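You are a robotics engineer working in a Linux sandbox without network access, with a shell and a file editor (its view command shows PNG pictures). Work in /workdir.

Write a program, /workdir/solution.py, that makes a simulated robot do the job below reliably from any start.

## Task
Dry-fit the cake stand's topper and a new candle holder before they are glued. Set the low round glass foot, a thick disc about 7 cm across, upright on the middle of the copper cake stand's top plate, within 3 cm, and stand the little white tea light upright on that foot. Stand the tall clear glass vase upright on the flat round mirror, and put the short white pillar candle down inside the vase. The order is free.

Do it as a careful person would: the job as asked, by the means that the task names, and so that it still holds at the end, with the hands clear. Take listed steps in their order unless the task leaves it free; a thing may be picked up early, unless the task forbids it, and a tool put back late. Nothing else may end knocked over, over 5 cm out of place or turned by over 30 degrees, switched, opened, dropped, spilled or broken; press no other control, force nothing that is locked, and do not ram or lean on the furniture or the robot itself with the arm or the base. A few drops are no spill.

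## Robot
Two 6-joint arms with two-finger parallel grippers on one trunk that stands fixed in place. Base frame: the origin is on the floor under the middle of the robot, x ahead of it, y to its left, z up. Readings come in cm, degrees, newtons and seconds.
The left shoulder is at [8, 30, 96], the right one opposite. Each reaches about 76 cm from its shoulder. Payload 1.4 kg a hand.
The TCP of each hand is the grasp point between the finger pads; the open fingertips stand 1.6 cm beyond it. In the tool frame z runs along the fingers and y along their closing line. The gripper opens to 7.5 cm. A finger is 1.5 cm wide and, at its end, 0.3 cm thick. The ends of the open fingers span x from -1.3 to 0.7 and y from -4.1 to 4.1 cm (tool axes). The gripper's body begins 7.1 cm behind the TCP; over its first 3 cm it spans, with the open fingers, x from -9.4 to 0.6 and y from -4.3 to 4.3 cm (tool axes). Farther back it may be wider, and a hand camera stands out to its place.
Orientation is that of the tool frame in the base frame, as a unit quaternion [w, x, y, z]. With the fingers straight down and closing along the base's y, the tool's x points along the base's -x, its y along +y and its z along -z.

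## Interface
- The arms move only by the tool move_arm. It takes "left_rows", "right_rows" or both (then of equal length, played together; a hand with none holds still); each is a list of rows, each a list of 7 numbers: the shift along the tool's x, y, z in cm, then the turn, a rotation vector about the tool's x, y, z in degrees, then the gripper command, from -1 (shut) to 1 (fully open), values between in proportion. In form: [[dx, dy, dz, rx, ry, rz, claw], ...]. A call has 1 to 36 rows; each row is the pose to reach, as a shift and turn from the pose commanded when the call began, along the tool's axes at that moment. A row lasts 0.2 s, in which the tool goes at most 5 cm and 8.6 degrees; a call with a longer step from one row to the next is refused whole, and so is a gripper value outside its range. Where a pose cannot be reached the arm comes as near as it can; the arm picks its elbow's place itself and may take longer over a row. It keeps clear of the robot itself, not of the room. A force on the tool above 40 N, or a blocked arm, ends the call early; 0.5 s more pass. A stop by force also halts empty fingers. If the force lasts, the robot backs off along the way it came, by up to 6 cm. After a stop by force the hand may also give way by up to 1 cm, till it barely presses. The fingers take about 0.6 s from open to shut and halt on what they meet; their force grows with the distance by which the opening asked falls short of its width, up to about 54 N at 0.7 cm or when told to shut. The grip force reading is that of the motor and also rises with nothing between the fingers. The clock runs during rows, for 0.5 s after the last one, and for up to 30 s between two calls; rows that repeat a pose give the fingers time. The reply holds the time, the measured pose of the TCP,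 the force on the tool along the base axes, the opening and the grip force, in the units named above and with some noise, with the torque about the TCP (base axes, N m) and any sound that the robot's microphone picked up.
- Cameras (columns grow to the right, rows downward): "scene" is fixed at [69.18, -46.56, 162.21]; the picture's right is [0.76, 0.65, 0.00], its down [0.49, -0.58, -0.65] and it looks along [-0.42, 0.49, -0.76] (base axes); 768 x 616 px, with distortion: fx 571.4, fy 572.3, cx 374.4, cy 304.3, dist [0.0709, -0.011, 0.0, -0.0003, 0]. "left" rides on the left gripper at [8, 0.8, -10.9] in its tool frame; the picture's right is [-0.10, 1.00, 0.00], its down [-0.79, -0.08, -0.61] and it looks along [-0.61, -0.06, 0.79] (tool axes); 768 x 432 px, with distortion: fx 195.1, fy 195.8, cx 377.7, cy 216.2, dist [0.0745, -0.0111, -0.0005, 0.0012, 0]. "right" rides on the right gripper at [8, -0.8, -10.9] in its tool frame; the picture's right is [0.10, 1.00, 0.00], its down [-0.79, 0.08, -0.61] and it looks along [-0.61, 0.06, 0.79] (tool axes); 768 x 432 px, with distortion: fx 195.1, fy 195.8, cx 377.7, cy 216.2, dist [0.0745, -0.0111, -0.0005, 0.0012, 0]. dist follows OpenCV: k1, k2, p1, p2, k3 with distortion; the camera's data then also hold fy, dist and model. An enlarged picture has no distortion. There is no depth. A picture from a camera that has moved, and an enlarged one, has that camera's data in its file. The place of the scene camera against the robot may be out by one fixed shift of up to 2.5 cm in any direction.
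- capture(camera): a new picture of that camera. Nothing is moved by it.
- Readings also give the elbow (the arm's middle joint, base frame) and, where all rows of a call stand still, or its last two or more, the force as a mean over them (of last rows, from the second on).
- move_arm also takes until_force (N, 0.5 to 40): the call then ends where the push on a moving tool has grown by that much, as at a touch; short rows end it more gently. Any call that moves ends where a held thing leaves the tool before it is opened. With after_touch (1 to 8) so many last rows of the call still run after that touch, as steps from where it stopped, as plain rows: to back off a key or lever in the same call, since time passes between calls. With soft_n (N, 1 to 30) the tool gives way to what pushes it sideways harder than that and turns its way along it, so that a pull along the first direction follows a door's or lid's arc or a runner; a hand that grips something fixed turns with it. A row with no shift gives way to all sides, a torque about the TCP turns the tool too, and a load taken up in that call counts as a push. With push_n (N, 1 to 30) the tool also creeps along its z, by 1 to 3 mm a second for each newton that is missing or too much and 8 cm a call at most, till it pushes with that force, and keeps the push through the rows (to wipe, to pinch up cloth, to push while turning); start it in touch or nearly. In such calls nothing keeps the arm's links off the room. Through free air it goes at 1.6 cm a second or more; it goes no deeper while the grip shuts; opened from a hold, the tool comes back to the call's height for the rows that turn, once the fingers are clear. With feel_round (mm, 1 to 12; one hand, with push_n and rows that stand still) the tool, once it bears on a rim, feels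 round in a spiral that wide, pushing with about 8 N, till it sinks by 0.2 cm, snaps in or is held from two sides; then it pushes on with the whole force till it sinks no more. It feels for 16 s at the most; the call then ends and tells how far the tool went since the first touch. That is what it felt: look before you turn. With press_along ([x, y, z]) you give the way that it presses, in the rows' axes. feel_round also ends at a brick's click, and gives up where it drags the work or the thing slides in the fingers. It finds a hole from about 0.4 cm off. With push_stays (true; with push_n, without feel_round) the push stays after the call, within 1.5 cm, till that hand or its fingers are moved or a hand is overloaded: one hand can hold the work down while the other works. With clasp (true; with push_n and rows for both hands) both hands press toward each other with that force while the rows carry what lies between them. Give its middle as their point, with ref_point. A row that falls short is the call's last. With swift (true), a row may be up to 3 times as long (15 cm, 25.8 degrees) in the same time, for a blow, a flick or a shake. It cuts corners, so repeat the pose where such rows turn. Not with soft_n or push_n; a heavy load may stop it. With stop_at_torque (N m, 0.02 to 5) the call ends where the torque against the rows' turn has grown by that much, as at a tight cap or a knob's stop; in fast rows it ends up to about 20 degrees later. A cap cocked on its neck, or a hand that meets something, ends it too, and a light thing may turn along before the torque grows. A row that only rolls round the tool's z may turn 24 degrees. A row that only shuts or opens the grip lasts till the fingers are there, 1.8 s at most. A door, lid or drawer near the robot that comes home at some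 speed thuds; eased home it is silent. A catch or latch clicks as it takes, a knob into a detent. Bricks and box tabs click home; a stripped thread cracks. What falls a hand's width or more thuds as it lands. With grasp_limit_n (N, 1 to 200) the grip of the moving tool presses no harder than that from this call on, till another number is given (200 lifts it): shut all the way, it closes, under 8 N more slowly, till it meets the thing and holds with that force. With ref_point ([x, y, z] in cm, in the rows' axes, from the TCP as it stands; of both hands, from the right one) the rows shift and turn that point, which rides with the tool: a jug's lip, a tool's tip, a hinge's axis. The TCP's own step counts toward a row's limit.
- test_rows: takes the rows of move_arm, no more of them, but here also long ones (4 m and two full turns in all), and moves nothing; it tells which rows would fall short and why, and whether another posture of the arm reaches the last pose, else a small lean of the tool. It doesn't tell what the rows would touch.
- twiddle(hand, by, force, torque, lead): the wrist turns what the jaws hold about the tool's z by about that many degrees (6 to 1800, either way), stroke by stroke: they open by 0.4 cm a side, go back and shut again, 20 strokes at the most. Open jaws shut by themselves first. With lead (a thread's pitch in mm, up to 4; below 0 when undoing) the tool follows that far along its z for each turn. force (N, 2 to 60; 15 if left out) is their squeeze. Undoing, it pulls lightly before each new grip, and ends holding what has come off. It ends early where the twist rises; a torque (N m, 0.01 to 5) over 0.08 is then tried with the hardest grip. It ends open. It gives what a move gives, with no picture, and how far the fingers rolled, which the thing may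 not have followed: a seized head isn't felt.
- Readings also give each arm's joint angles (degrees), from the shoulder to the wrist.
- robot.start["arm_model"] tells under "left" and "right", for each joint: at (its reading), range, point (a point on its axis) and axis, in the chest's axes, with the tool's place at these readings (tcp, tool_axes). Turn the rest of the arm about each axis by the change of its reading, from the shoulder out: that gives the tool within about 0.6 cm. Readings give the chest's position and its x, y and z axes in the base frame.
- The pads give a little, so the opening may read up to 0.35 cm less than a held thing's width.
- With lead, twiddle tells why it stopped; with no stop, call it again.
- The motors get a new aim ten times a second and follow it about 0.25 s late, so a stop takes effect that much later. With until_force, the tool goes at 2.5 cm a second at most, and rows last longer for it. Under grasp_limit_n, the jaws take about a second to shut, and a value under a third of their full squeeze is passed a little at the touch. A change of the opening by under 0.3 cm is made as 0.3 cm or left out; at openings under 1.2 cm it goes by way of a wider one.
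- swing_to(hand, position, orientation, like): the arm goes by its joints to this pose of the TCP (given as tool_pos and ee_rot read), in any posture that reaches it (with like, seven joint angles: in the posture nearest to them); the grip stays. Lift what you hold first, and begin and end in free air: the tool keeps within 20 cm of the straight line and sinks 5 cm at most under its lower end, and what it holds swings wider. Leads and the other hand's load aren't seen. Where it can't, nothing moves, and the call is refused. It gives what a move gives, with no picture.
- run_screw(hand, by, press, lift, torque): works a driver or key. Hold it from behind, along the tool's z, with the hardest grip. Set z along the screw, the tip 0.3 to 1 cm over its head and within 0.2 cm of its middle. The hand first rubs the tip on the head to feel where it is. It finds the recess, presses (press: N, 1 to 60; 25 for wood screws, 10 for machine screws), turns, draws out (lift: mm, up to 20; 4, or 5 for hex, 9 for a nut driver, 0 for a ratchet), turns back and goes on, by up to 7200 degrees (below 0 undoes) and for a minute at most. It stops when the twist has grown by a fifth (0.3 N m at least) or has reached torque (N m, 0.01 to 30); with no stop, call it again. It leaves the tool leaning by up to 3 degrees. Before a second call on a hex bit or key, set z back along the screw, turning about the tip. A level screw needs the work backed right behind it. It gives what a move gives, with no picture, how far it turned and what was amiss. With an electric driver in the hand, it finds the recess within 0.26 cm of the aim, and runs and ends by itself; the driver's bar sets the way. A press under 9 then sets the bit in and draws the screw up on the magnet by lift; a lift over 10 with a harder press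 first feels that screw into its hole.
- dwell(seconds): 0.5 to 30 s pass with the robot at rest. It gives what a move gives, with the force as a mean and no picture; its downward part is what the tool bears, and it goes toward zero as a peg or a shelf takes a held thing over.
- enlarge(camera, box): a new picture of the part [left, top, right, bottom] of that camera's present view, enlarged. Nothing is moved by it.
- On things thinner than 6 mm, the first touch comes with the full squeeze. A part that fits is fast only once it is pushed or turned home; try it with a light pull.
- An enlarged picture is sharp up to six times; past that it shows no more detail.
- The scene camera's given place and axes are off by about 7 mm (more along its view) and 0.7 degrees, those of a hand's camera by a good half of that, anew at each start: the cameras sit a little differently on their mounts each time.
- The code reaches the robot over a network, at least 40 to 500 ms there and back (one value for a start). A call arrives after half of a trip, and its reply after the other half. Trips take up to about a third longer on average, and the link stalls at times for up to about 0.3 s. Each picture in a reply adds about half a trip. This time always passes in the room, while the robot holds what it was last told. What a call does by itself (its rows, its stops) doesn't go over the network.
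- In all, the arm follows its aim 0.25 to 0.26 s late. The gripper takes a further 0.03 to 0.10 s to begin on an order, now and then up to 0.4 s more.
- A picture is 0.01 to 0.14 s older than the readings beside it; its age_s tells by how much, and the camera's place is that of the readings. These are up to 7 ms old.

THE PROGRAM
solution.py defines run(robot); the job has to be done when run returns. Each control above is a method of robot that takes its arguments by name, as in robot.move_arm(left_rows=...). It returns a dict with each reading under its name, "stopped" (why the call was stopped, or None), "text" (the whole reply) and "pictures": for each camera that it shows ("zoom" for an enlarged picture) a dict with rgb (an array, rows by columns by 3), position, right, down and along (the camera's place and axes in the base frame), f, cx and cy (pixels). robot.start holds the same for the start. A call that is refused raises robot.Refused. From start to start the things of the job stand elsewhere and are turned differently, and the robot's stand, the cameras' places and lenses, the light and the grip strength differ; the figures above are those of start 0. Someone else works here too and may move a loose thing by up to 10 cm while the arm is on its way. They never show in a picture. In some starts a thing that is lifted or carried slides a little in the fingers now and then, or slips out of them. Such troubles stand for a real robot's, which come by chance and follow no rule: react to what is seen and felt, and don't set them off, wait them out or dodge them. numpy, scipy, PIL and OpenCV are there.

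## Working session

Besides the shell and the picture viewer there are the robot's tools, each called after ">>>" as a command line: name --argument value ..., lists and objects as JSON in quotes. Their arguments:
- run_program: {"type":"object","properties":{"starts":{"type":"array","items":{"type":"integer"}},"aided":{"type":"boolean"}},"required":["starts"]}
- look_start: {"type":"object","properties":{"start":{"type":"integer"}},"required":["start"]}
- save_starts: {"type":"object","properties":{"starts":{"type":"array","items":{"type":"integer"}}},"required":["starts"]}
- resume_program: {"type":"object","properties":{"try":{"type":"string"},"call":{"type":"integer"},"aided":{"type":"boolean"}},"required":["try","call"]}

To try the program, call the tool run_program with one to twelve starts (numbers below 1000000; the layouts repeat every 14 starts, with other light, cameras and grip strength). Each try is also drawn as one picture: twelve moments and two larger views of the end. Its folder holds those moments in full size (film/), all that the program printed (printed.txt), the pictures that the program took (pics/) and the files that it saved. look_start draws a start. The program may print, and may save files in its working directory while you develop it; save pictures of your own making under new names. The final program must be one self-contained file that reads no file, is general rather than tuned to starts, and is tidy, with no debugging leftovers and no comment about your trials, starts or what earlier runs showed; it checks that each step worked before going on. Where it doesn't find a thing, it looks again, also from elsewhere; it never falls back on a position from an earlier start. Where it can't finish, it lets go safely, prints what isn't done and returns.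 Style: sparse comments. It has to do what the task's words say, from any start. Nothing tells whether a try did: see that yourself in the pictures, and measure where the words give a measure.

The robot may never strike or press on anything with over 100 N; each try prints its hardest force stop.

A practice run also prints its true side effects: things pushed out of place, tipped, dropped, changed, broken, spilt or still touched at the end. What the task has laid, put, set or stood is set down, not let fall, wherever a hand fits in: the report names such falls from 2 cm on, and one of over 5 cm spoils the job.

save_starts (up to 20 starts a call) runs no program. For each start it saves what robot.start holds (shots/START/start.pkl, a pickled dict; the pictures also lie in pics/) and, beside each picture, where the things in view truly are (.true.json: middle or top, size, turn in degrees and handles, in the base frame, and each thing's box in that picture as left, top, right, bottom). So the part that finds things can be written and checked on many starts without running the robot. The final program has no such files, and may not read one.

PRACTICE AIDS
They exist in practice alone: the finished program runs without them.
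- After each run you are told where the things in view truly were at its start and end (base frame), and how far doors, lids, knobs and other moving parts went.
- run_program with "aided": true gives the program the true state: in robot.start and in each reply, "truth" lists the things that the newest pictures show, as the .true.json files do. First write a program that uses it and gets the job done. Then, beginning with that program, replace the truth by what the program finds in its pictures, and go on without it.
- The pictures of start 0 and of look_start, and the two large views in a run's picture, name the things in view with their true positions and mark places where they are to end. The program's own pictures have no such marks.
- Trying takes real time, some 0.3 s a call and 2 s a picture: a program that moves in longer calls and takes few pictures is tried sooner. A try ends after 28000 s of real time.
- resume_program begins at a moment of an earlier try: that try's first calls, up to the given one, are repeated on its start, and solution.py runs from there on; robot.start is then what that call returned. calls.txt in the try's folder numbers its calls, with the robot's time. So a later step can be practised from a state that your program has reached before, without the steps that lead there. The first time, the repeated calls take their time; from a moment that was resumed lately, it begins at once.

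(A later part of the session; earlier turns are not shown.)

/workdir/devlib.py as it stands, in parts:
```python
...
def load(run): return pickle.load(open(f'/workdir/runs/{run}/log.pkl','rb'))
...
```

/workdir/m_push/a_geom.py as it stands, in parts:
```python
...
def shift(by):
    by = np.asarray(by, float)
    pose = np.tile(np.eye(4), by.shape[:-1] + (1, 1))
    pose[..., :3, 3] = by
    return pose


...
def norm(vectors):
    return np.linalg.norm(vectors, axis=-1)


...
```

```bash
cd /workdir; cat m/i_eyes.py m/j_job.py
```

```text
from h_find import *
# ---------------------------------------------------------------- looking

WORK_BOX = grid([22, 80], [-42, 44], [TABLE, TABLE + 14]).reshape(-1, 3)
WORK_PLACES = grid(np.arange(22, 82, 0.8), np.arange(-42, 50, 0.8), [TABLE])[:, :, 0]
FINGER_BOX = grid([-3, 3], [-6, 6], [-2.5, 3]).reshape(-1, 3)
OUTLOOKS = {"right": [(5, 36, 107, 22, -30), (35, 40, 105, 22, 0), (30, 44, 106, 28, 60), (55, 44, 106, 28, 50)],
            "left": [(30, 38, 108, 28, 0), (50, 40, 106, 28, -10), (50, 44, 106, 30, -60), (60, 48, 106, 32, -70)]}


class Eyes:
    def __init__(self, robot, room, arms):
        self.robot, self.room, self.arms = robot, room, arms
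        self.given = self.pose = given_pose(robot.start["pictures"]["scene"])
        self.chart = None
        self.rounds = 0

    def scene_view(self, points=WORK_BOX, zoom=2.4):
        picture = self.robot.capture(camera="scene")["pictures"]["scene"]
        cover = np.vstack([part for arm in self.arms for part in arm.bulk(arm.joints)])
        return enlarged(self.robot, "scene", View(picture, self.pose, cover), points, zoom)

    def scene_close(self, thing):
        return [self.scene_view(thing.box(2.5), 1)]

    def hand_view(self, arm):
        """A picture from where the arm stands; it also tells the arm where that truly is."""
        shot = Shot(arm)
        arm.sure = shot.tie(self.chart, (16, 4), 2 * Shot.WANDER if arm.load else Shot.WANDER)
        arm.offset = shot.offset
        return shot.view()

    def close_views(self, arm, wide, *things):
        """The things, enlarged from the hand's view and from the scene camera."""
        points = np.vstack([thing.box(2.5) for thing in things])
        return [enlarged(self.robot, arm.hand, wide, points, 1), self.scene_view(points, 1)]

    def outlooks(self, arm):
        """Poses to look from; after the first round they stray a little."""
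        for usual in OUTLOOKS[arm.hand]:
            stray = np.clip(self.rounds - 1, 0, 2) * arm.random.uniform(-1, 1, 5) * [3, 1.5, 0, 2, 10]
            strayed = arm.outlook(*(usual + stray))
            joints = arm.solve(strayed)
            yield strayed if arm.slack(joints) > 0.03 and arm.gaps(joints).min() > 3 else arm.outlook(*usual)

    def survey(self):
        """Lifts the arms one by one, ties all cameras to the table's grain and finds the things."""
        shots, wide = [], []
        self.rounds += 1
        for arm in self.arms:
            arm.set_fingers(0)
            arm.rise()
            arm.set_fingers(OPEN)
            tips = []
            for pose in self.outlooks(arm):
                arm.travel(pose)
                shots.append(Shot(arm))
                wide.append(enlarged(self.robot, arm.hand, shots[-1].view(), WORK_BOX, 2))
                tips.append(enlarged(self.robot, arm.hand, View(shots[-1].picture, arm.given_mount), FINGER_BOX, 1))
            arm.park()
            measure_mount(arm, tips)
            scene = self.scene_view()
            chart = grain(scene)[0]
            tied = [shot for shot in shots if shot.tie(chart, (56, 10, 4), Shot.OFFSET)]
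            if not any(shot.arm is arm for shot in tied):
                raise Trouble(f"the {arm.hand} camera cannot be tied to the table")
            scene.pose = self.pose = adjust(self.given, self.pose, tied)
            views = [scene] + [view.seen_from(shot.view()) for shot, view in zip(shots, wide) if shot in tied]
            self.search(self.room.stand, views)
        self.chart = sum(grain(view)[0] for view in [scene, *views])
        for thing in self.room.things:
            self.search(thing, views)

    def look_around(self):
        """Views of the whole table from above, from other places each time; the arms end parked."""
        views = []
        self.rounds += 1
        for arm in self.arms:
            for pose in self.outlooks(arm):
                arm.travel(pose)
                view = self.hand_view(arm)
                if arm.sure:
                    views.append(enlarged(self.robot, arm.hand, view, WORK_BOX, 2))
            arm.park()
        return [self.scene_view(), *views]

    def best_sighting(self, thing, views, grids):
        """The likeness and place of the best fit that leaves room for the other things."""
        others = [other for other in self.room.things if not other.missing and other not in self.room.stack_of(thing)]
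        found = [sighting for places in grids for sighting in sightings(thing, views, places)]
        free = [(fit, place) for fit, place in found
                if all(norm(place - other.place) > 0.8 * (thing.bulk[0][0] + other.bulk[0][0]) for other in others)]
        return max(free, key=lambda sighting: sighting[0], default=(0, None))

    def search(self, thing, views):
        """Looks for a thing all over the table and on what it belongs on; tells whether it is seen."""
        stack = self.room.stack_of(thing)
        seats = [patch(lower.top, lower.bulk[-1][0]) for lower in stack[:stack.index(thing)] if not lower.missing]
        fit, place = self.best_sighting(thing, views, [WORK_PLACES, *seats])
        if fit > thing.least:
            thing.pose, thing.missing = shift(place), False
        return fit > thing.least

    def locate(self, thing, views, reach=2.4):
        """Looks for a thing near its last place; tells whether it is seen."""
        fit, place = self.best_sighting(thing, views, [patch(thing.place, reach)])
        if fit > thing.least:
            thing.pose = shift(place)
        return fit > thing.least

    def notice_moves(self, things, views):
        """Follows things that someone has moved across the table; tells whether there were any."""
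        moved = False
        for thing in things:
            here = self.best_sighting(thing, views, [patch(thing.place, 1.6)])[0]
            if here < 1.3 * thing.least:
                fit, place = self.best_sighting(thing, views, [patch([*thing.place[:2], TABLE], 12)])
                if fit > max(thing.least, 1.6 * here):
                    thing.pose, moved = shift(place), True
        return moved
from i_eyes import *
# ---------------------------------------------------------------- the job

ATTEMPTS = 12
MOVES = 10


def above(pose, height):
    return shift(height * Z) @ pose


def holds(arm):
    least, most = arm.grip.width
    return least < arm.read("grip_width") < most and arm.read("grip_force") > 5


def check_grip(arm, thing):
    if not holds(arm):
        raise Trouble(f"the fingers do not hold the {thing.name}")


class Job:
    def __init__(self, robot):
        self.room = Room()
        self.arms = [Arm(robot, hand, self.room) for hand in HANDS]
        self.eyes = Eyes(robot, self.room, self.arms)
        self.troubles = (Trouble, robot.Refused)
        self.origin = None

    def inspect(self, arm, thing):
        """Looks at a thing, the load and the tall things around; gives a shift of the aim, or None if any was moved."""
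        room, eyes = self.room, self.eyes
        wide = eyes.hand_view(arm)
        if arm.load:
            arm.load.pose = arm.pose @ arm.hold
        close = eyes.close_views(arm, wide, thing, arm.load or thing)
        if arm.load:
            measure_hold(arm, close)
        seen = eyes.locate(thing, close)
        loose = [other for other in (room.vase, room.candle)
                 if other not in (thing, arm.load) and other in room.undone() and not other.missing]
        if not seen and thing.place[2] < TABLE + 2:
            wide, loose = enlarged(arm.robot, arm.hand, wide, thing.box(11), 2), [thing, *loose]
        if loose and eyes.notice_moves(loose, [wide, eyes.scene_view()]):
            return None
        if not (seen or arm.load):
            raise Trouble(f"the {thing.name} is not where it was")
        return shift(aim_error(thing, close[0], arm.sure))

    def reach_for(self, move):
        """Brings the fingers to a thing; gives its pose as the hand sees it, or None if things were moved."""
        arm, thing, grip = move.arm, move.thing, move.grip
        arm.grip = grip
        arm.set_fingers(grip.opening)
        arm.travel(above(thing.pose @ move.grasp, grip.rise))
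        arm.settle(above(thing.pose @ move.grasp, grip.rise), 0.5)
        nudge = self.inspect(arm, thing)
        if nudge is None:
            return None
        goal = nudge @ thing.pose @ move.grasp
        arm.glide(above(goal, 0.73 * grip.rise))
        arm.settle(above(goal, 0.73 * grip.rise))
        arm.glide(above(goal, -grip.press))
        if not grip.press and norm((arm.pose - goal)[:3, 3]) < 1.7:
            arm.settle(goal, tries=2)
        if norm((arm.pose - goal)[:3, 3]) > 1.1:
            raise Trouble(f"the fingers did not get to the {thing.name}")
        return nudge @ thing.pose

    def take(self, move, pose):
        arm, thing = move.arm, move.thing
        hold = inv(arm.pose) @ pose
        arm.set_fingers(0, arm.grip.force)
        check_grip(arm, thing)
        hold[1, 3] = inv(move.grasp)[1, 3]
        arm.load, arm.hold, self.origin = thing, hold, thing.pose
        lifted = above(arm.pose, arm.grip.hover + 0.2)
        arm.glide(lifted)
        arm.settle(lifted, 0.5)
        check_grip(arm, thing)

    def bring(self, arm, support):
        """Carries the load over the support; gives the pose that sets it down and the height of the hand above that."""
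        for _ in range(4):
            cost, grasp = best_release(arm, arm.load, support, inv(arm.hold))
            if cost == np.inf:
                break
            over = above(*release_poses(support, arm.grip, grasp))
            arm.travel(over)
            arm.settle(over, 0.5)
            check_grip(arm, arm.load)
            before = arm.hold
            nudge = self.inspect(arm, support)
            if nudge is not None:
                goal, rise = release_poses(support, arm.grip, grasp @ before @ inv(arm.hold))
                return nudge @ goal, rise
        raise Trouble(f"the {arm.load.name} cannot be brought to the {support.name}")

    def lower(self, arm, goal, rise):
        """Lowers the load in stages, and comes up again if it is held up on the way."""
        arm.glide(above(goal, rise - 1.2))
        arm.settle(above(goal, rise - 1.2))
        for height in sorted({max(0.2, rise - 2 * arm.grip.hover), 0.2}, reverse=True):
            arm.glide(above(goal, height))
            if arm.pose[2, 3] > goal[2, 3] + height + arm.grip.hover - 1:
                arm.glide(above(goal, rise))
                raise Trouble(f"the {arm.load.name} does not go down")
        check_grip(arm, arm.load)

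    def set_down(self, arm, goal):
        """Hands the load's weight to what is under it, lets go and lifts the hand."""
        arm.lag = np.zeros(6)
        arm.glide(above(goal, -0.5))
        pose = arm.pose
        arm.set_fingers(min(arm.grip.opening, arm.read("grip_width") + 3))
        self.leave(arm, pose)

    def let_down(self, arm):
        """Opens a little in the vase's mouth and feels that the load is gone; fingers that jam there try higher up."""
        for _ in range(4):
            pose = arm.pose
            arm.set_fingers(arm.read("grip_width") + 0.85)
            arm.set_fingers(arm.grip.width[0] - 0.3)
            if not holds(arm):
                return self.leave(arm, pose)
            arm.set_fingers(0)
            arm.glide(above(pose, 0.6))
            arm.settle(above(pose, 0.6))
        raise Trouble(f"the {arm.load.name} does not leave the fingers")

    def leave(self, arm, pose):
        arm.load.pose = shift((pose @ arm.hold)[:3, 3])
        arm.load, arm.lag = None, np.zeros(6)
        arm.glide(above(pose, arm.grip.rise))

    def deliver(self, arm):
        thing, support = arm.load, self.room.goals[arm.load]
        goal, rise = self.bring(arm, support)
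        self.lower(arm, goal, rise)
        if support.mouth:
            self.let_down(arm)
        else:
            self.set_down(arm, goal)
        thing.pose[2, 3] = support.top[2]
        self.check_placed(thing, self.eyes.close_views(arm, self.eyes.hand_view(arm), thing))

    def push(self, move, pose):
        """The harder the fingertips press, the farther they trail their aim."""
        arm, thing, press = move.arm, move.thing, move.grip.press
        thing.pose = shift(move.push) @ thing.pose
        arm.glide(shift(move.push * (1 + 0.7 * press / norm(move.push))) @ pose @ move.grasp, press)
        arm.lag = np.zeros(6)
        arm.withdraw()
        if not self.eyes.locate(thing, self.eyes.close_views(arm, self.eyes.hand_view(arm), thing), 4):
            raise Trouble(f"the {thing.name} is not seen where it was pushed")
        arm.park()

    def carry_out(self, move):
        for other in self.arms:
            if other is not move.arm:
                other.park()
        pose = self.reach_for(move)
        if pose is not None and move.push is not None:
            self.push(move, pose)
        elif pose is not None:
            self.take(move, pose)
            self.deliver(move.arm)

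    def check_placed(self, thing, views):
        support = self.room.goals[thing]
        if not (self.eyes.locate(thing, views) and thing.stands_on(support)):
            raise Trouble(f"the {thing.name} is not seen on the {support.name}")

    def put_back(self, arm):
        thing, grip = arm.load, arm.grip
        goals = self.origin @ HEADINGS @ inv(arm.hold)
        goal = goals[stance_costs(arm, goals, grip.rise, grip.opening, [thing], thing).argmin()]
        arm.travel(above(goal, grip.rise))
        arm.settle(above(goal, grip.rise), 0.5)
        self.set_down(arm, goal)
        thing.pose[2, 3] = self.origin[2, 3]

    def recover(self, arm):
        """Brings an arm to rest; a load that it still holds goes back to where it stood."""
        if arm.load and holds(arm):
            arm.withdraw()
            self.put_back(arm)
        elif arm.load:
            thing, arm.load = arm.load, None
            thing.pose, thing.missing = shift([*(arm.pose @ arm.hold)[:2, 3], TABLE]), True
        if arm.read("grip_width") > arm.opening + 0.3:
            arm.set_fingers(min(OPEN, arm.read("grip_width") + 2))
        arm.withdraw()
        arm.park()
        arm.set_fingers(OPEN)

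    def take_stock(self):
        """Finds all things anew, with the arms out of the way."""
        room, eyes = self.room, self.eyes
        if eyes.chart is None:
            return eyes.survey()
        for arm in self.arms:
            self.recover(arm)
        views = eyes.look_around()
        for thing in room.things:
            lost = thing.missing or thing in room.needed and not (
                eyes.locate(thing, views) or eyes.locate(thing, eyes.scene_close(thing)))
            # Glare can hide the clear foot on the copper plate.
            if lost and not eyes.search(thing, views) and not (thing is room.foot and thing.stands_on(room.stand)):
                thing.missing = True

    def confirm(self):
        """Looks at the finished work with both hands clear of it."""
        for arm in self.arms:
            arm.park()
        for thing in (self.room.vase, self.room.candle, self.room.light):
            self.check_placed(thing, self.eyes.scene_close(thing))

    def advance(self):
        """Makes the next move; tells whether there was one."""
        move = next_move(self.arms, self.room)
        if not move:
            unseen = [thing.name for thing in self.room.needed if thing.missing]
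            if unseen:
                raise Trouble("not seen: " + ", ".join(unseen))
            return False
        try:
            if not move.arm:
                raise Trouble(f"no hand has room to get at the {move.thing.name}")
            self.carry_out(move)
        except self.troubles:
            move.thing.mishaps += 1
            raise
        return True

    def attempt(self):
        self.take_stock()
        if any(thing.missing for thing in self.room.things):
            self.take_stock()
        for moves in range(MOVES):
            if not self.advance():
                return self.confirm() if moves and not self.room.undone() else None
        raise Trouble("the things do not stay in place")

    def work(self):
        for _ in range(ATTEMPTS):
            try:
                self.attempt()
                break
            except self.troubles as trouble:
                print(trouble)
        for arm in self.arms:
            try:
                self.recover(arm)
            except self.troubles as trouble:
                print(trouble)
        for thing in self.room.undone():
            print(f"not done: the {thing.name} is not seen on the {self.room.goals[thing].name}")


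def run(robot):
    Job(robot).work()
```

```bash
cd /workdir; ls runs | tr '\n' ' '; echo; ls runs/041_start2 runs/035_start103; cat runs/041_start2/printed.txt | tail -40; cat dev/trace.py; cat tr.sh; cat t14.py
```

```text
002_start0 003_start0 004_start4 005_start4 006_start4 007_start2 008_start2 008_start8 009_start11 010_start0 011_start2 012_start0 012_start1 012_start3 012_start4 012_start5 012_start6 012_start7 013_start5 013_start7 014_start10 014_start11 014_start12 014_start13 014_start2 014_start8 014_start9 015_start2 016_start2 017_start2 018_start2 019_start11 019_start2 020_start2 021_start11 022_start0 022_start11 022_start2 023_start0 023_start1 023_start3 023_start4 024_start10 024_start12 024_start13 024_start5 024_start6 024_start7 024_start8 024_start9 025_start8 025_start9 026_start8 027_start7 027_start8 028_start11 028_start3 028_start7 028_start8 029_start3 029_start7 030_start7 031_start7 032_start7 033_start7 034_start7 035_start100 035_start102 035_start103 035_start104 035_start98 035_start99 036_start103 037_start103 038_start103 038_start7 039_start103 040_start103 041_start2 041_start4 041_start7 042_start2 043_start2 044_start2 045_start2 046_start2 
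runs/035_start103:
calls.txt
film
film.png
pics
printed.txt
solution.py

runs/041_start2:
calls.txt
film
film.png
log.pkl
pics
printed.txt
solution.py
trace.txt
the fingers did not get to the glass foot
the left arm was stopped
not seen: glass foot
not seen: glass foot
not seen: glass foot
not seen: glass foot
not seen: glass foot
not seen: glass foot
not seen: glass foot
not seen: glass foot
not seen: glass foot
not seen: glass foot
not done: the glass foot is not seen on the cake stand
not done: the tea light is not seen on the glass foot
TRUE={'cake stand':"cake stand's top plate",'mirror':'round mirror','vase':'glass vase','pillar candle':'short pillar candle','glass foot':'glass foot','tea light':'tea light'}
MID={'cake stand':21.6,'mirror':.3,'vase':9,'pillar candle':4.7,'glass foot':1.22,'tea light':1.8}
REC=None; LINES=[]; HELD=None
def say(*a): LINES.append(f'[{len(REC.log)-1}] '+' '.join(str(x) for x in a))
def tru(thing):
    for _,_,r in REC.log[::-1]:
        for x in r.get('truth',[]):
            if x['name']==TRUE.get(thing.name) and (thing.name!='mirror' or 'top' in x): return np.array(x.get('centre',x.get('top')))-Z*MID[thing.name],x.get('tilt')
    return None,None
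def pack(v):
    if not hasattr(v,'packed'): v.packed=(cv2.imencode('.jpg',v.rgb,[1,95])[1],v.focal,v.centre,v.dist,None if np.isscalar(v.filled) else cv2.imencode('.png',(v.filled>0).astype(np.uint8))[1],v.pose,v.cover)
    return v.packed
def wrap(owner,name,after):
    old=getattr(owner,name) if owner else globals()[name]
    def new(*a,**k):
        pre=getattr(after,'pre',lambda *a,**k:None)(*a,**k); r=old(*a,**k); after(r,pre,*a,**k); return r
    setattr(owner,name,new) if owner else globals().__setitem__(name,new)
def a_sight(r,pre,s,thing,views,grids):
    n=grids[0].shape[0]; say('  sight',thing.name,'n',n,'views',len(views),'fit %.2f'%r[0],r[1],'each',np.array([likeness(thing,shift([r[1]]),[v],.15)[0] for v in views]) if r[1] is not None else '','true',*tru(thing))
    if n<50 and n!=15: REC.note('sight',thing=thing.name,views=[pack(v) for v in views],place=r[1],n=n,truth=tru(thing),fit=r[0])
wrap(Eyes,'best_sighting',a_sight)
def a_close(r,pre,thing,view,sure): say('  aim',thing.name,sure,r)
wrap(None,'aim_error',a_close)
def a_letgo(r,pre,s,arm,*o): say('  LETGO',pre)
def p_letgo(s,arm,*o):
    t=arm.load; su=s.room.goals[t]; a,tilt=tru(t); b=tru(su)[0]
    return None if a is None or b is None else f'{t.name} off {a-b-su.seat*Z} tilt {tilt}'
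a_letgo.pre=p_letgo
wrap(Job,'leave',a_letgo)
def a_hold(r,pre,arm,views):
    P=arm.pose@arm.hold; B=arm.pose@pre; say('  hold',arm.load.name,(P-B)[:3,3],np.array([likeness(arm.load,P[None],[v],.15)[0] for v in views]),'at',P[:3,3],'tilt %.1f'%np.degrees(np.arccos(min(1,P[2,2]))),'true',*tru(arm.load),'w',arm.read('grip_width'))
    REC.note('hold',thing=arm.load.name,views=[pack(v) for v in views],tool=arm.pose,before=pre,after=arm.hold,truth=tru(arm.load))
a_hold.pre=lambda arm,view: arm.hold.copy()
wrap(None,'measure_hold',a_hold)
def a_move(r,pre,arms,room):
    global HELD; HELD=r and r.thing.name
    if r and r.arm: say('MOVE',r.thing.name,r.arm.hand,'cost %.1f'%r.cost,'pitch %.0f'%np.degrees(-np.arcsin(r.grasp[2,0])),'head %.0f'%np.degrees(np.arctan2(-r.grasp[0,1],r.grasp[1,1])),'' if r.push is None else f'SLIDE {r.push} lean {np.degrees(np.arccos(-r.grasp[2,2])):.0f}')
    else: say('MOVE none',r and r.thing.name)
wrap(None,'next_move',a_move)
def a_glide(r,pre,arm,goal,*a,**k): say('   glide err',arm.pose[:3,3]-goal[:3,3],'z %.1f'%goal[2,3],'F',arm.read('wrist_force'))
wrap(Arm,'glide',a_glide)
def a_settle(r,pre,arm,goal,*a,**k): say('   settle err',arm.pose[:3,3]-goal[:3,3],'rot %.1f'%np.degrees(norm(untwist(inv(goal)@arm.pose)[3:])))
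wrap(Arm,'settle',a_settle)
def a_fing(r,pre,arm,*a,**k): say('   fingers',a,arm.read('grip_width'),arm.read('grip_force'),'moved',arm.pose[:3,3]-pre,'THUD' if 'heard' in arm.reply['text'] else '')
a_fing.pre=lambda arm,*a,**k: arm.pose[:3,3]
wrap(Arm,'set_fingers',a_fing)
def a_route(r,pre,arm,goal): g=arm.gaps(resample(r,np.linspace(0,1,40))).min(-1); say('   route',arm.hand,'gaps %.1f %.1f %.1f'%(g[0],g.min(),g[-1]))
wrap(Arm,'route',a_route)
def a_tie(r,pre,s,*a): say('   tie',len(s.points),(s.arm.tool(s.read+s.offset)-s.arm.tool(s.read+pre))[:3,3])
a_tie.pre=lambda s,*a: s.offset
wrap(Shot,'tie',a_tie)
_init=Trouble.__init__
def _tr(s,*a): _init(s,*a); say('TROUBLE',*a,'|',REC.log[-1][2].get('stopped'),REC.log[-1][2].get('time'),*[(n,x.get('centre'),x.get('tilt')) for x in REC.log[-1][2].get('truth',[]) for n in TRUE if x['name']==TRUE[n] and n in str(a)+str(HELD)])
Trouble.__init__=_tr
_run=run
def run(robot):
    global REC
    REC=Recorder(robot); t0=time.process_time()
    try: _run(REC)
    finally:
        open('trace.txt','w').write('\n'.join(LINES)+f'\ncpu {time.process_time()-t0:.0f} rss {__import__("resource").getrusage(0).ru_maxrss//1024}\n')
        REC.log=[(n,k,{a:b for a,b in r.items() if a!='pictures' or i==0}) for i,(n,k,r) in enumerate(REC.log)]; REC.save()
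#!/bin/bash
# tr.sh run from to
awk -v a=${2:-0} -v b=${3:-9999} '{n=substr($1,2)+0; if(n>=a&&n<=b) print}' /workdir/runs/$1/trace.txt | sed -E 's/ each \[[^]]*\]//; s/ F \[.*//; s/  +/ /g' | grep -v -E "${4:-route|n 5 views}" | cut -c1-165
from devlib import *
import glob
from j_job import *
NM={'glass vase':9,'short pillar candle':4.7,'glass foot':1.22,'tea light':1.8}
for f in sorted(glob.glob('runs/'+sys.argv[1]+'/log.pkl')):
    log,_=pickle.load(open(f,'rb')); cur=None
    for i,(n,k,r) in enumerate(log):
        if n!='move_arm': continue
        h='left' if 'left_rows' in k else 'right'; g=k[h+'_rows'][-1][6]; tr={x['name']:np.array(x['centre']) for x in r.get('truth',[]) if x['name'] in NM}
        p=np.array(r[h+'_tool_pos'])
        if 'grasp_limit_n' in k and g==-1 and r[h+'_grip_width']>0.2 and tr:
            nm=min(tr,key=lambda a:norm((tr[a]-p)[:2])); cur=[nm,p[2]-tr[nm][2],[],r['time'],h,i]
        elif cur and h==cur[4]:
            if g>-1 or r['stopped']:
                s=[f'{t:.0f}s:{z:.1f}/{d:.1f}' for t,z,d in cur[2]]
                if r['stopped'] or max([0]+[d for _,_,d in cur[2]])>0.6: print(f[5:-8],cur[5],cur[0],*s,'SLIP %.0fs'%(r['time']-cur[3]) if r['stopped'] else '')
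                cur=None
            elif cur[0] in tr: cur[2].append((r['time']-cur[3],tr[cur[0]][2]-NM[cur[0]]-76,p[2]-tr[cur[0]][2]-cur[1]))
```

```bash
cd /workdir; python3 t14.py '0*' 2>&1 | grep -E "SLIP" | cut -c1-220; echo; python3 t14.py '0*' 2>&1 | grep -v SLIP | cut -c1-200 | tail -40
```

```text
Traceback (most recent call last):
  File "/workdir/t14.py", line 6, in <module>
    log,_=pickle.load(open(f,'rb')); cur=None
    ^^^^^
ValueError: too many values to unpack (expected 2)
```

```bash
cd /workdir; cat t21.py; python3 t21.py 2>&1 | cut -c1-220 | tail -60
```

```text
from devlib import *
from j_job import *
def rd(r,h):
    T=shift(r[h+'_tool_pos']); T[:3,:3]=Rotation.from_quat(np.roll(r[h+'_ee_rot'],-1)).as_matrix(); return T
lo,hi=float(sys.argv[2]),float(sys.argv[3])
for f in sorted(glob.glob('runs/'+sys.argv[1]+'/log.pkl')):
    try: log,_=pickle.load(open(f,'rb'))
    except Exception: continue
    cur=None; aim={h:rd(log[0][2],h) for h in HANDS}
    for i,(n,k,r) in enumerate(log):
        if n!='move_arm': continue
        h='left' if 'left_rows' in k else 'right'; rows=np.array(k[h+'_rows']); g=rows[-1,6]; w=r[h+'_grip_width']
        T=aim[h]@shift(rows[:,:3])@turn(np.radians(rows[:,3:6])); aim[h]=rd(r,h) if r['stopped'] else T[-1]
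        if 'grasp_limit_n' in k and g==-1 and lo<w<hi and not cur: cur=dict(h=h,up=T[-1][2,:3],s=[f'F{k["grasp_limit_n"]} {w:.2f}'],w=w,i=i)
        elif cur and h==cur['h']:
            if g>-1: print(f[5:-8],*cur['s']); cur=None; continue
            up=T[:,:3,:3]@cur['up']; t=np.degrees(np.arccos(up[:,2].clip(-1,1))).max()
            if len(rows)>14 or abs(w-cur['w'])>.05: cur['s'].append(f'[{i-cur["i"]}:{len(rows)}r t{t:.0f} {w-cur["w"]:+.2f}{" OUT" if r["stopped"] else ""}]'); cur['w']=w
            if r['stopped']: print(f[5:-8],*cur['s']); cur=None
Traceback (most recent call last):
  File "/workdir/t21.py", line 5, in <module>
    lo,hi=float(sys.argv[2]),float(sys.argv[3])
                ~~~~~~~~^^^
IndexError: list index out of range
```

```bash
cd /workdir; python3 t21.py '0*' 6.4 7.4 2>&1 | cut -c1-200 | tail -70; sed -i "s/    log,_=pickle.load(open(f,'rb')); cur=None/    try: log,_=pickle.load(open(f,'rb'))\n    except Exception: continue\n    cur=None/" t14.py; python3 t14.py '0*' 2>&1 | grep SLIP | cut -c1-200
```

```text
019_start2 F30 7.04 [5:30r t13 -2.69 OUT]
022_start11 F30 7.03 [5:36r t27 +0.00]
022_start2 F30 7.07 [5:28r t22 -0.22]
023_start0 F30 7.10 [3:19r t19 +0.00] [4:18r t10 +0.00]
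023_start1 F30 7.10 [4:30r t27 +0.00]
023_start3 F30 7.10 [3:36r t23 +0.00]
023_start4 F30 7.06 [3:20r t28 +0.00] [4:19r t26 +0.00]
024_start10 F30 7.04 [3:20r t22 +0.00] [4:20r t16 +0.00]
024_start12 F30 7.10 [3:21r t28 -0.03] [4:21r t18 +0.00]
024_start13 F30 7.07 [2:34r t22 +0.00]
024_start5 F30 7.04 [3:20r t30 -0.02] [4:20r t20 +0.00]
024_start6 F30 7.04 [2:5r t2 -2.66 OUT]
024_start6 F30 7.01 [3:27r t62 -0.11] [4:27r t58 -0.12]
024_start7 F30 7.04 [3:21r t32 +0.00] [4:20r t24 +0.00]
025_start9 F30 7.09 [3:26r t8 +0.00]
027_start7 F30 7.04 [3:29r t20 +0.00]
028_start11 F30 7.03 [3:28r t7 +0.00]
028_start3 F30 7.01 [3:30r t18 +0.00]
028_start7 F30 7.01 [3:31r t10 +0.00]
028_start8 F30 6.93 [3:19r t27 -0.31] [4:18r t28 +0.00]
029_start3 F30 7.03 [3:36r t20 +0.00]
029_start7 F30 7.03 [3:31r t13 -5.04 OUT]
038_start103 F15 7.07 [2:5r t2 -0.09] [3:19r t24 +0.00] [4:19r t27 +0.00]
038_start7 F15 7.06 [2:1r t3 -0.20] [4:25r t18 +0.00]
041_start2 F15 7.08 [3:33r t12 -2.80 OUT]
019_start2 95 glass foot 3s:1.7/0.2 4s:2.9/0.2 SLIP 8s
022_start11 205 short pillar candle 2s:1.4/0.2 5s:2.1/0.2 6s:2.7/0.2 SLIP 10s
023_start0 216 short pillar candle 2s:0.6/0.3 4s:2.5/0.2 SLIP 7s
024_start6 94 glass foot 3s:0.1/2.1 SLIP 4s
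024_start7 293 short pillar candle 2s:0.3/0.1 SLIP 5s
027_start7 99 glass foot SLIP 2s
027_start7 520 short pillar candle 2s:1.2/0.1 4s:2.9/0.2 SLIP 7s
028_start7 122 glass vase 2s:0.4/1.6 4s:0.1/2.9 8s:0.2/3.2 9s:0.2/3.1 SLIP 16s
029_start7 143 glass foot 2s:1.6/0.2 4s:2.8/0.2 SLIP 10s
041_start2 220 glass foot 3s:2.2/0.2 4s:3.0/0.1 SLIP 10s
041_start7 114 glass vase 2s:3.2/0.1 4s:4.0/0.2 SLIP 6s
```

```bash
cd /workdir; cat > t22.py <<'E'
from devlib import *
import glob
from j_job import *
NM={'glass vase':9,'short pillar candle':4.7,'glass foot':1.22,'tea light':1.8}
def rd(r,h):
    T=shift(r[h+'_tool_pos']); T[:3,:3]=Rotation.from_quat(np.roll(r[h+'_ee_rot'],-1)).as_matrix(); return T
tot={}
for f in sorted(glob.glob('runs/0*/log.pkl')):
    try: log,_=pickle.load(open(f,'rb'))
    except Exception: continue
    cur=None
    for i,(n,k,r) in enumerate(log):
        if n!='move_arm': continue
        h='left' if 'left_rows' in k else 'right'; g=k[h+'_rows'][-1][6]; tr={x['name']:np.array(x['centre']) for x in r.get('truth',[]) if x['name'] in NM}
        p=np.array(r[h+'_tool_pos'])
        if not cur and 'grasp_limit_n' in k and g==-1 and r[h+'_grip_width']>0.2 and tr:
            nm=min(tr,key=lambda a:norm((tr[a]-p)[:2])); cur=[nm,p[2]-tr[nm][2],[],r['time'],h,i]
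        elif cur and h==cur[4]:
            if g>-1 or r['stopped']:
                d=np.array([0]+[d for _,_,d in cur[2]]); j=np.abs(np.diff(d)).max() if len(d)>1 else 0
                t=tot.setdefault(cur[0],[0,0,0]); t[0]+=1; t[1]+=j>0.45; t[2]+=bool(r['stopped'])
                if j>0.45 or r['stopped']: print(f[5:-8],cur[5],cur[0],*[f'{t:.0f}s:z{z:.0f}/{d:.1f}' for t,z,d in cur[2]][:9],'OUT %.0fs z%.0f'%(r['time']-cur[3],p[2]-76-cur[1]-NM[cur[0]]) if r['stopped'] else '')
                cur=None
            elif cur[0] in tr: cur[2].append((r['time']-cur[3],tr[cur[0]][2]-NM[cur[0]]-76,p[2]-tr[cur[0]][2]-cur[1]))
print(tot)
E
python3 t22.py | cut -c1-210
```

```text
019_start2 95 glass foot 3s:z2/0.2 4s:z3/0.2 OUT 8s z21
022_start11 205 short pillar candle 2s:z1/0.2 5s:z2/0.2 6s:z3/0.2 OUT 10s z11
022_start11 287 short pillar candle 3s:z2/-0.0 4s:z3/0.1 13s:z22/-0.1 22s:z20/-0.1 24s:z20/-0.2 25s:z20/-0.1 28s:z16/-0.2 31s:z10/0.3 
022_start2 179 glass vase 2s:z1/1.6 4s:z1/1.6 8s:z1/1.7 16s:z0/1.6 17s:z0/1.5 18s:z0/1.5 19s:z0/1.5 21s:z0/1.4 23s:z0/1.5 
023_start0 216 short pillar candle 2s:z1/0.3 4s:z2/0.2 OUT 7s z10
023_start1 214 short pillar candle 2s:z1/0.3 4s:z2/0.3 10s:z21/-0.3 13s:z20/-0.2 13s:z20/-0.2 16s:z16/-0.2 19s:z10/-0.3 
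024_start10 98 glass foot 3s:z1/0.2 4s:z3/0.2 9s:z34/-0.5 14s:z27/-0.2 15s:z26/-0.1 21s:z24/-0.1 23s:z22/-0.1 25s:z22/-0.1 
024_start6 94 glass foot 3s:z0/2.1 OUT 4s z2
024_start6 298 short pillar candle 2s:z1/0.2 4s:z2/0.2 6s:z3/0.1 13s:z21/0.6 15s:z20/0.6 20s:z20/0.7 20s:z20/0.6 23s:z16/0.6 26s:z10/0.5 
024_start7 293 short pillar candle 2s:z0/0.1 OUT 5s z5
025_start9 132 short pillar candle 2s:z2/0.9 3s:z2/0.8 9s:z20/0.7 12s:z20/0.7 14s:z15/0.7 17s:z9/0.7 
027_start7 99 glass foot OUT 2s z0
027_start7 520 short pillar candle 2s:z1/0.1 4s:z3/0.2 OUT 7s z16
028_start3 282 tea light 2s:z3/-0.0 10s:z26/1.1 14s:z25/1.1 16s:z24/1.1 18s:z24/1.1 
028_start7 122 glass vase 2s:z0/1.6 4s:z0/2.9 8s:z0/3.2 9s:z0/3.1 OUT 16s z7
028_start7 472 short pillar candle 2s:z0/0.2 4s:z2/0.3 6s:z3/0.2 11s:z21/0.2 13s:z22/0.1 14s:z21/0.1 16s:z19/0.2 18s:z20/0.2 21s:z16/0.7 
028_start8 189 glass foot 3s:z2/0.2 4s:z3/0.3 10s:z31/1.2 14s:z26/0.2 18s:z25/0.2 20s:z25/0.2 22s:z22/0.2 24s:z22/0.2 
029_start7 143 glass foot 2s:z2/0.2 4s:z3/0.2 OUT 10s z27
038_start103 299 short pillar candle 3s:z0/1.7 5s:z1/1.8 6s:z1/1.7 7s:z1/1.8 12s:z20/1.6 16s:z20/1.6 18s:z20/1.4 21s:z16/1.5 24s:z10/1.5 
038_start7 182 glass vase 2s:z1/2.9 4s:z1/3.0 7s:z1/3.2 8s:z1/3.1 13s:z0/3.2 14s:z1/3.2 16s:z0/3.1 18s:z3/3.3 21s:z4/3.3 
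041_start2 220 glass foot 3s:z2/0.2 4s:z3/0.1 OUT 10s z28
041_start7 114 glass vase 2s:z3/0.1 4s:z4/0.2 OUT 6s z6
041_start7 236 short pillar candle 2s:z0/0.1 4s:z3/0.2 10s:z20/0.8 12s:z20/0.7 13s:z20/0.8 16s:z16/0.6 19s:z10/0.7 
{'glass foot': [28, np.int64(3), 5], 'tea light': [22, np.int64(1), 0], 'glass vase': [31, np.int64(3), 2], 'short pillar candle': [28, np.int64(7), 4]}
```

```bash
cd /workdir; cat > t23.py <<'E'
from devlib import *
import glob
from j_job import *
NM={'glass vase':9,'short pillar candle':4.7,'glass foot':1.22,'tea light':1.8}
for f in sorted(glob.glob('runs/0*/log.pkl')):
    try: log,_=pickle.load(open(f,'rb'))
    except Exception: continue
    cur=None
    for i,(n,k,r) in enumerate(log):
        if n!='move_arm': continue
        h='left' if 'left_rows' in k else 'right'; g=k[h+'_rows'][-1][6]; tr={x['name']:x for x in r.get('truth',[]) if x['name'] in NM}
        p=np.array(r[h+'_tool_pos'])
        if not cur and 'grasp_limit_n' in k and g==-1 and r[h+'_grip_width']>0.2 and tr:
            nm=min(tr,key=lambda a:norm((np.array(tr[a]['centre'])-p)[:2])); cur=[nm,h,np.array(tr[nm]['centre']),p]
        elif cur and h==cur[1]:
            if r['stopped']:
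                later=[x for _,_,rr in log[i:i+25] for x in rr.get('truth',[]) if x['name']==cur[0]]
                st=[x for x in log[0][2].get('truth',[]) if 'top plate' in x['name']]
                print(f[5:-8],i,cur[0],'from',cur[2],'hand',p,'rows',len(k[h+'_rows']),'->',later[-1]['centre'] if later else None,later[-1].get('tilt') if later else '', 'stand',st[0].get('top') if st else '')
                print('    ',r['stopped'],'|',[l for l in r['text'].split('\n') if 'heard' in l or 'row' in l][:2])
            if g>-1 or r['stopped']: cur=None
E
python3 t23.py | cut -c1-330
```

```text
019_start2 100 glass foot from [54.6  6.8 77.2] hand [51.19  7.75 98.25] rows 30 -> [55.0, 7.2, 77.2] 0 stand [38.5, 20.3, 97.6]
     stopped in row 10 (left hand): the held thing left the tool; the commanded pose is now the measured one | ['heard: thud', 'stopped in row 10 (left hand): the held thing left the tool; the commanded pose is now the measured one']
022_start11 211 short pillar candle from [55.2 -1.5 80.7] hand [55.47 -3.87 96.97] rows 35 -> [55.8, -2.2, 80.7] 0 stand [34.8, 16.8, 97.6]
     stopped in row 5 (left hand): the held thing left the tool; the commanded pose is now the measured one | ['stopped in row 5 (left hand): the held thing left the tool; the commanded pose is now the measured one']
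023_start0 219 short pillar candle from [60.2 -2.7 80.7] hand [ 59.4  -12.7   94.29] rows 29 -> [60.4, -8.8, 81.0] 6 stand [38.3, 20.3, 97.6]
     stopped in row 7 (right hand): the held thing left the tool; the commanded pose is now the measured one | ['stopped in row 7 (right hand): the held thing left the tool; the commanded pose is now the measured one']
024_start6 96 glass foot from [50.4  9.  77.2] hand [49.88  8.29 80.14] rows 5 -> [50.2, 9.3, 77.2] 0 stand [38.5, 20.4, 97.6]
     stopped in row 1 (left hand): the held thing left the tool; the commanded pose is now the measured one | ['stopped in row 1 (left hand): the held thing left the tool; the commanded pose is now the measured one']
024_start7 295 short pillar candle from [69.8  0.3 80.7] hand [69.46  0.56 89.92] rows 7 -> [69.6, 0.4, 80.7] 0 stand [45.4, 27.4, 97.6]
     stopped in row 7 (left hand): the held thing left the tool; the commanded pose is now the measured one | ['stopped in row 7 (left hand): the held thing left the tool; the commanded pose is now the measured one']
027_start7 100 glass foot from [63.6 19.1 77.2] hand [62.77 18.55 80.33] rows 9 -> [64.0, 19.4, 77.2] 0 stand [45.4, 27.4, 97.6]
     stopped in row 5 (left hand): the held thing left the tool; the commanded pose is now the measured one | ['stopped in row 5 (left hand): the held thing left the tool; the commanded pose is now the measured one']
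027_start7 523 short pillar candle from [69.9  0.3 80.7] hand [ 66.77   5.47 101.11] rows 25 -> [68.7, 3.0, 80.7] 0 stand [45.4, 27.4, 97.6]
     stopped in row 8 (left hand): the held thing left the tool; the commanded pose is now the measured one | ['stopped in row 8 (left hand): the held thing left the tool; the commanded pose is now the measured one']
028_start7 140 glass vase from [ 52.3 -18.8  85.2] hand [ 53.56 -12.03  98.08] rows 18 -> [50.7, -5.4, 85.0] 0 stand [45.4, 27.4, 97.6]
     stopped in row 12 (right hand): the held thing left the tool; the commanded pose is now the measured one | ['stopped in row 12 (right hand): the held thing left the tool; the commanded pose is now the measured one']
029_start7 146 glass foot from [63.6 19.1 77.2] hand [ 54.5   15.93 104.4 ] rows 31 -> [51.1, 32.6, 77.2] 180 stand [45.4, 27.4, 97.6]
     stopped in row 21 (left hand): the held thing left the tool; the commanded pose is now the measured one | ['heard: thud', 'stopped in row 21 (left hand): the held thing left the tool; the commanded pose is now the measured one']
041_start2 223 glass foot from [60.2  6.1 77.2] hand [ 51.78  20.17 106.03] rows 33 -> None  stand [38.5, 20.3, 97.6]
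     stopped in row 20 (left hand): the held thing left the tool; the commanded pose is now the measured one | ['heard: thud', 'stopped in row 20 (left hand): the held thing left the tool; the commanded pose is now the measured one']
041_start7 117 glass vase from [ 52.4 -18.8  85.2] hand [ 53.72 -18.57  97.55] rows 14 -> [52.0, -19.5, 85.0] 0 stand [45.4, 27.4, 97.6]
     stopped in row 4 (right hand): the held thing left the tool; the commanded pose is now the measured one | ['stopped in row 4 (right hand): the held thing left the tool; the commanded pose is now the measured one']
```

```bash
cd /workdir; cat devlib.py t16.py t20.py; cat m/b_kin.py; ls shots | tr '\n' ' '
```

```text
import sys, json, glob, pickle
sys.path.insert(0,'/workdir/m')
import numpy as np
np.set_printoptions(linewidth=200,suppress=True,precision=2)
def layout(i):
    d={}
    for f in glob.glob(f'/workdir/shots/{i}/pics/*.true.json'):
        j=json.load(open(f)); j=j if isinstance(j,list) else j.get('things',j)
        for x in j: d[x['name']]=np.array(x.get('centre',x.get('top')))
    return d
class Stub:
    def __init__(s,i): s.start=pickle.load(open(f'/workdir/shots/{i}/start.pkl','rb'))
def load(run): return pickle.load(open(f'/workdir/runs/{run}/log.pkl','rb'))
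def cmdtrace(log):
    """(call, hand, commanded joints, measured joints)"""
    from b_kin import solve_joints, shift, turn, Rotation
    def rd(r,h):
        T=shift(r[h+'_tool_pos']); T[:3,:3]=Rotation.from_quat(np.roll(r[h+'_ee_rot'],-1)).as_matrix(); return T
    aim={h:rd(log[0][2],h) for h in ('left','right')}; out=[]
    for i,(n,kw,r) in enumerate(log):
        for h,b in (('left',np.array([6,30,96])),('right',np.array([6,-30,96]))):
            if h+'_rows' in kw:
                w=np.array(kw[h+'_rows'][-1]); aim[h]=aim[h]@shift(w[:3])@turn(np.radians(w[3:6]))
                out.append((i,h,np.degrees(solve_joints(b,aim[h])),np.degrees(solve_joints(b,rd(r,h))),aim[h][:3,3].copy(),r))
                if r['stopped']: aim[h]=rd(r,h)
    return out
def rq(r,h):
    q=np.array(r[h+'_joint angles'])[[0,1,3,4,5,6]]; q[4]-=90
    return q*([-1,1,1,1,-1,-1] if h=='left' else 1)
def mkview(v,pose,cover=()):
    from d_view import View
    return View({'rgb':v[0],'f':v[1][0],'cx':v[2][0],'cy':v[2][1]},pose,cover,small(v[3]) if len(v)>3 else 1)
class Start:
    def __init__(s,log): s.start=log[0][2]
NAMES=dict(stand="cake stand's top plate",mirror='round mirror',foot='glass foot',light='tea light',vase='glass vase',candle='short pillar candle')
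SIZE=dict(stand=(10.2,23),mirror=(6.4,.3),foot=(3.6,2.5),light=(1.9,3.6),vase=(4.1,18),candle=(2.9,9.4))
def cached(n):
    c=pickle.load(open(f'/workdir/cache/{n}.pkl','rb'))
    c['views']=[mkview(*c['scene'])]+[mkview(*s) for s in c['shots']]
    c['hv']={k:mkview(*v[0]) for k,v in c['hover'].items()}
    c['T']={k:np.r_[c['truth'][v][:2],76] for k,v in NAMES.items()}
    for k in OTHERS: c['T'][k]=other(n,k)
    return c
def crop(v,p,name,size=300,lines=(),gain=1,pad=1.5):
    import cv2
    from a_geom import grid
    r,h=SIZE[name]; P=v.project(p+grid([-1,1],[-1,1],[0,1]).reshape(-1,3)*[r+pad,r+pad,h]); m=(P.min(0)+P.max(0))/2; s=size/min(3000,(P.max(0)-P.min(0)).max())
    M=np.c_[np.eye(2)*s,size/2-m*s]; im=cv2.warpAffine(v.rgb[...,::-1],M,(size,size),flags=cv2.INTER_CUBIC)
    if gain!=1:
        med=np.median(im.reshape(-1,3),0); im=np.clip((im-med)*gain+150,0,255).astype(np.uint8)
    for L in lines:
        for q in v.project(L)*s+M[:,2]: cv2.circle(im,tuple(np.clip(q*16,-1e5,1e5).astype(int)),12,(0,200,0),-1,cv2.LINE_AA,4)
    return im
def things():
    from c_room import Thing
    return dict(stand=Thing('cake stand',[(4.4,0,21),(10.2,9.5,11.4),(8.1,21,22.9)],[(-.3,[(7.9,22.9)]),(-.3,[(9.7,11.2)])],21.6),
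     mirror=Thing('round mirror',[(6.35,0,.3)],[(1,[(6.35,.3)])],.3),
     foot=Thing('glass foot',[(3.6,0,1.7),(2.2,1.7,2.45)],[(1,[(3.6,.25),(2.95,1.8),(2.1,2.5)]),(0,[(3.62,.06)])],2.45),
     light=Thing('tea light',[(1.9,0,1.7),(.5,1.7,3.6)],[(.5,[(1.9,.2),(1.9,1.8)]),(1,[(1.9,1.8)]),(.5,[(1.6,1.8)])]),
     vase=Thing('glass vase',[(4.1,0,18)],[(1,[(4.1,.1),(4.1,18)]),(.5,[(3.7,.7)]),(0,[(4,18)])],.9),
     candle=Thing('short pillar candle',[(2.9,0,9.4)],[(1,[(2.9,.2),(2.9,9.1)]),(1,[(2.88,9.1)]),(.5,[(1.95,8.7)])]),
     short=Thing('short holder',[(4.4,0,19.7)],[(-1,[(3.95,19.6)]),(.5,[(4.25,8.9),(4.25,19.5)])]),
     tall=Thing('tall holder',[(4.4,0,23.7)],[(-1,[(3.95,23.6)]),(.5,[(4.25,12.9),(4.25,23.5)])]),
     spool=Thing('spool',[(4.8,0,5.9)],[(-.5,[(4.7,5.8)]),(-.5,[(1.25,5.8)]),(.5,[(4.75,.1)])]))
def gauged(n,p):
    x=pickle.load(open('/workdir/cache/gauge.pkl','rb'))[n]
    return np.r_[(p[:2]-[45,0])@np.array([[1,x[2]],[-x[2],1]])+[45,0]+x[:2],76]
OTHERS=dict(short='short candle holder',tall='tall candle holder',spool='ribbon spool')
SIZE.update(short=(4.3,19.6),tall=(4.3,23.6),spool=(4.7,5.8))
def other(n,name):
    L=layout(n); L0=layout(0)
    return np.r_[(L0[OTHERS[name]]-L0['round mirror']+L['round mirror'])[:2],76]
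def unpack(p):
    import cv2
    from d_view import View
    rgb=cv2.imdecode(p[0],1); return View({'rgb':rgb,'f':p[1][0],'fy':p[1][1],'cx':p[2][0],'cy':p[2][1],'dist':p[3]},p[5],p[6],1 if p[4] is None else small(p[4] if p[4].dtype==bool else cv2.imdecode(p[4],0)))
def overlay(v,thing,pose,size=400,pad=1.5,gain=1,show=True):
    import cv2
    from h_find import strokes,grid,apply
    r=thing.radius+pad; P=v.project(apply(pose,grid([-r,r],[-r,r],[0,thing.height]).reshape(-1,3))).clip(0,v.size); m=(P.min(0)+P.max(0))/2; s=size/max(10,(P.max(0)-P.min(0)).max())
    M=np.c_[np.eye(2)*s,size/2-m*s]; im=cv2.warpAffine(v.rgb[...,::-1],M,(size,size),flags=cv2.INTER_CUBIC)
    if gain!=1:
        med=np.median(im.reshape(-1,3),0); im=np.clip((im-med)*gain+150,0,255).astype(np.uint8)
    if show:
        L=strokes(thing.outline,pose[None],v.eye,12)[0][0]
        for q,ok in zip(v.project(L)*s+M[:,2],v.shows(L)): cv2.circle(im,tuple(np.clip(q*16,-1e5,1e5).astype(int)),16,(0,200,0) if ok else (0,0,255),-1,cv2.LINE_AA,4)
    return im

def small(m):
    import cv2
    return 1 if m is None else cv2.erode(cv2.resize(m.astype(np.float32),(320,240)),None)>0.5
from t6 import *
for n in range(14):
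    room,arms=setup(n); out=[]
    while room.undone():
        m=next_move(arms,room); out.append(f'{m.thing.name[-6:]} {m.arm.hand[0] if m.arm else "X"} {m.cost:.1f} p{np.degrees(-np.arcsin(m.grasp[2,0])):.0f}'); m.thing.pose=shift(room.goals[m.thing].top)
    print(n,' | '.join(out))
from devlib import *
from j_job import *
for run,call in [('041_start2',223),('029_start7',146),('038_start103',183),('028_start8',192)]:
    log,_=load(run)
    tr=cmdtrace(log); idx={t[0]:t for t in tr}
    def rd(r,h):
        T=shift(r[h+'_tool_pos']); T[:3,:3]=Rotation.from_quat(np.roll(r[h+'_ee_rot'],-1)).as_matrix(); return T
    def tru(i,name):
        for _,_,r in log[i::-1]:
            for x in r.get('truth',[]):
                if x['name']==name: return np.array(x.get('centre',x.get('top')))
    b=np.array([6,30,96.]); prev=max(i for i in idx if i<call and idx[i][1]=='left')
    aim=link_frames(b,np.radians(idx[prev][2]))[-1]; P=rd(log[prev][2],'left'); f=tru(prev,'glass foot'); S=tru(prev,"cake stand's top plate")
    H=inv(P)@shift(f-[0,0,1.22]); rows=np.array(log[call][1]['left_rows'])
    print(run,len(rows),log[call][2]['stopped'],'sag',(aim-P)[:3,3],'end',log[call][2]['left_tool_pos'], log[call][2]['left_grip_width'])
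    foot=Room().foot; last=aim
    for k,w in enumerate(rows):
        T=aim@shift(w[:3])@turn(np.radians(w[3:6])); F=shift((P-aim)[:3,3])@T@H
        sp=placed(F,foot.spheres()); g=min(cylinder_gap(sp,*S[:2],r,76+lo,76+hi).min() for r,lo,hi in Room().stand.bulk)
        if k%2: print('  %d r %.1f z %.1f gap %.1f tilt %.0f step %.1f'%(k+1,norm((F[:3,3]-S)[:2]),F[2,3]-76,g,np.degrees(np.arccos(F[2,2])),norm((T-last)[:3,3])),end='\n' if k%4==3 else ' |')
        last=T
    print()
from a_geom import *
# ---------------------------------------------------------------- the arm's kinematics and bulk

LINK_STEPS = np.array([[0, 0, 0], [2, 0, 0], [0, 0, 26.4], [-6, 0, 24.5], [0, 0, 7.41], [0, 0, 0]])
LINK_AXES = np.array([Z, Y, Y, Y, X, Z])
WRIST_TO_TCP = np.array([4.4, 0, 16.62])
LOWEST = np.radians([-100, -60, 24, -86, -80, -114])
HIGHEST = np.radians([100, 110, 160, 86, 80, 114])
OPEN = 7.5


def link_frames(base, joints):
    """The frames of the six links, then of the TCP."""
    frames = [shift(base)]
    for k, (step, axis) in enumerate(zip(LINK_STEPS, LINK_AXES)):
        frames.append(frames[-1] @ shift(step) @ turn(axis, joints[..., k]))
    return frames[1:] + [frames[-1] @ shift(WRIST_TO_TCP)]


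def solve_joints(base, pose):
    """Joint angles for TCP poses, elbow up; a pose out of reach gives angles beyond the limits."""
    wrist = pose[..., :3, 3] - pose[..., :3, :3] @ WRIST_TO_TCP - base
    swing = np.arctan2(wrist[..., 1], wrist[..., 0])
    m = turn(Z, -swing) @ pose
    slope = np.arctan2(m[..., 0, 2], m[..., 2, 2]) % (2 * np.pi)
    out = norm(wrist[..., :2]) - LINK_STEPS[1, 0] - LINK_STEPS[4, 2] * np.sin(slope)
    up = wrist[..., 2] - LINK_STEPS[4, 2] * np.cos(slope)
    upper, fore = norm(LINK_STEPS[2:4])
    bend = np.arccos(np.clip((out ** 2 + up ** 2 - upper ** 2 - fore ** 2) / (2 * upper * fore), -1, 1))
    shoulder = np.arctan2(out, up) - np.arctan2(fore * np.sin(bend), upper + fore * np.cos(bend))
    elbow = bend - np.arctan2(LINK_STEPS[3, 0], LINK_STEPS[3, 2])
    return np.stack([swing, shoulder, elbow, slope - shoulder - elbow,
                     -np.arcsin(m[..., 1, 2].clip(-1, 1)), np.arctan2(m[..., 1, 0], m[..., 1, 1])], -1)


def slack(joints):
    """How far the joints stay from their nearest limit."""
    return np.minimum(joints - LOWEST, HIGHEST - joints).min(-1)


# Spheres (x, y, z, radius) in the frames of link_frames.
BULK = {
    1: np.linspace([0, 0, 9, 4.2], [0, 0, 26.4, 4.2], 5),
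    2: np.vstack([np.linspace([-5.5, 0, 4, 3.8], [-6, 0, 24.5, 3.8], 7), [-2, 0, 2, 4.5]]),
    3: np.array([[0, 0, 3.5, 3.8], [-3.5, 0, 7.4, 3.4], [-7, 0, 7.4, 3.4]]),
    6: np.vstack([[[x, y, -8.2, 1.9] for x in (-0.9, -4.4, -7.9) for y in (-2.8, 0, 2.8)],
                  [[-4.4, 0, -11.8, 3.3], [-8.2, 0, -10.3, 1.9], [-4.4, 0, -16, 3.5], [8.9, 0, -12.1, 2.4]],
                  np.linspace([0, 0, -12.3, 1.2], [6, 0, -12.3, 1.2], 4)]),
}
FINGER = np.vstack([[[0.1, 0.15, 1.2, 0.5], [0, 0.3, 0.1, 0.7], [-1.2, 0.3, 0, 0.6], [-0.1, 0.4, -1.4, 0.85],
                     [-2.2, 0.4, -1.4, 0.85]],
                    np.linspace([-0.2, 0.7, -3.1, 1], [-4.2, 0.7, -3.1, 1], 3),
                    np.linspace([-0.4, 1, -4.8, 1.2], [-6.2, 1, -4.8, 1.2], 3),
                    np.linspace([0, 1.8, -6.5, 0.9], [-8.7, 1.8, -6.5, 0.9], 6)])


def finger_spheres(opening):
    finger = FINGER + [0, opening / 2, 0, 0]
    return np.vstack([finger, finger * [1, -1, 1, 1]])


def placed(frame, spheres):
    centres = apply(frame, spheres[:, :3])
    return np.concatenate([centres, np.broadcast_to(spheres[:, 3:], centres.shape[:-1] + (1,))], -1)
0 1 10 11 12 13 14 15 16 18 19 2 3 4 5 6 7 8 9 
```

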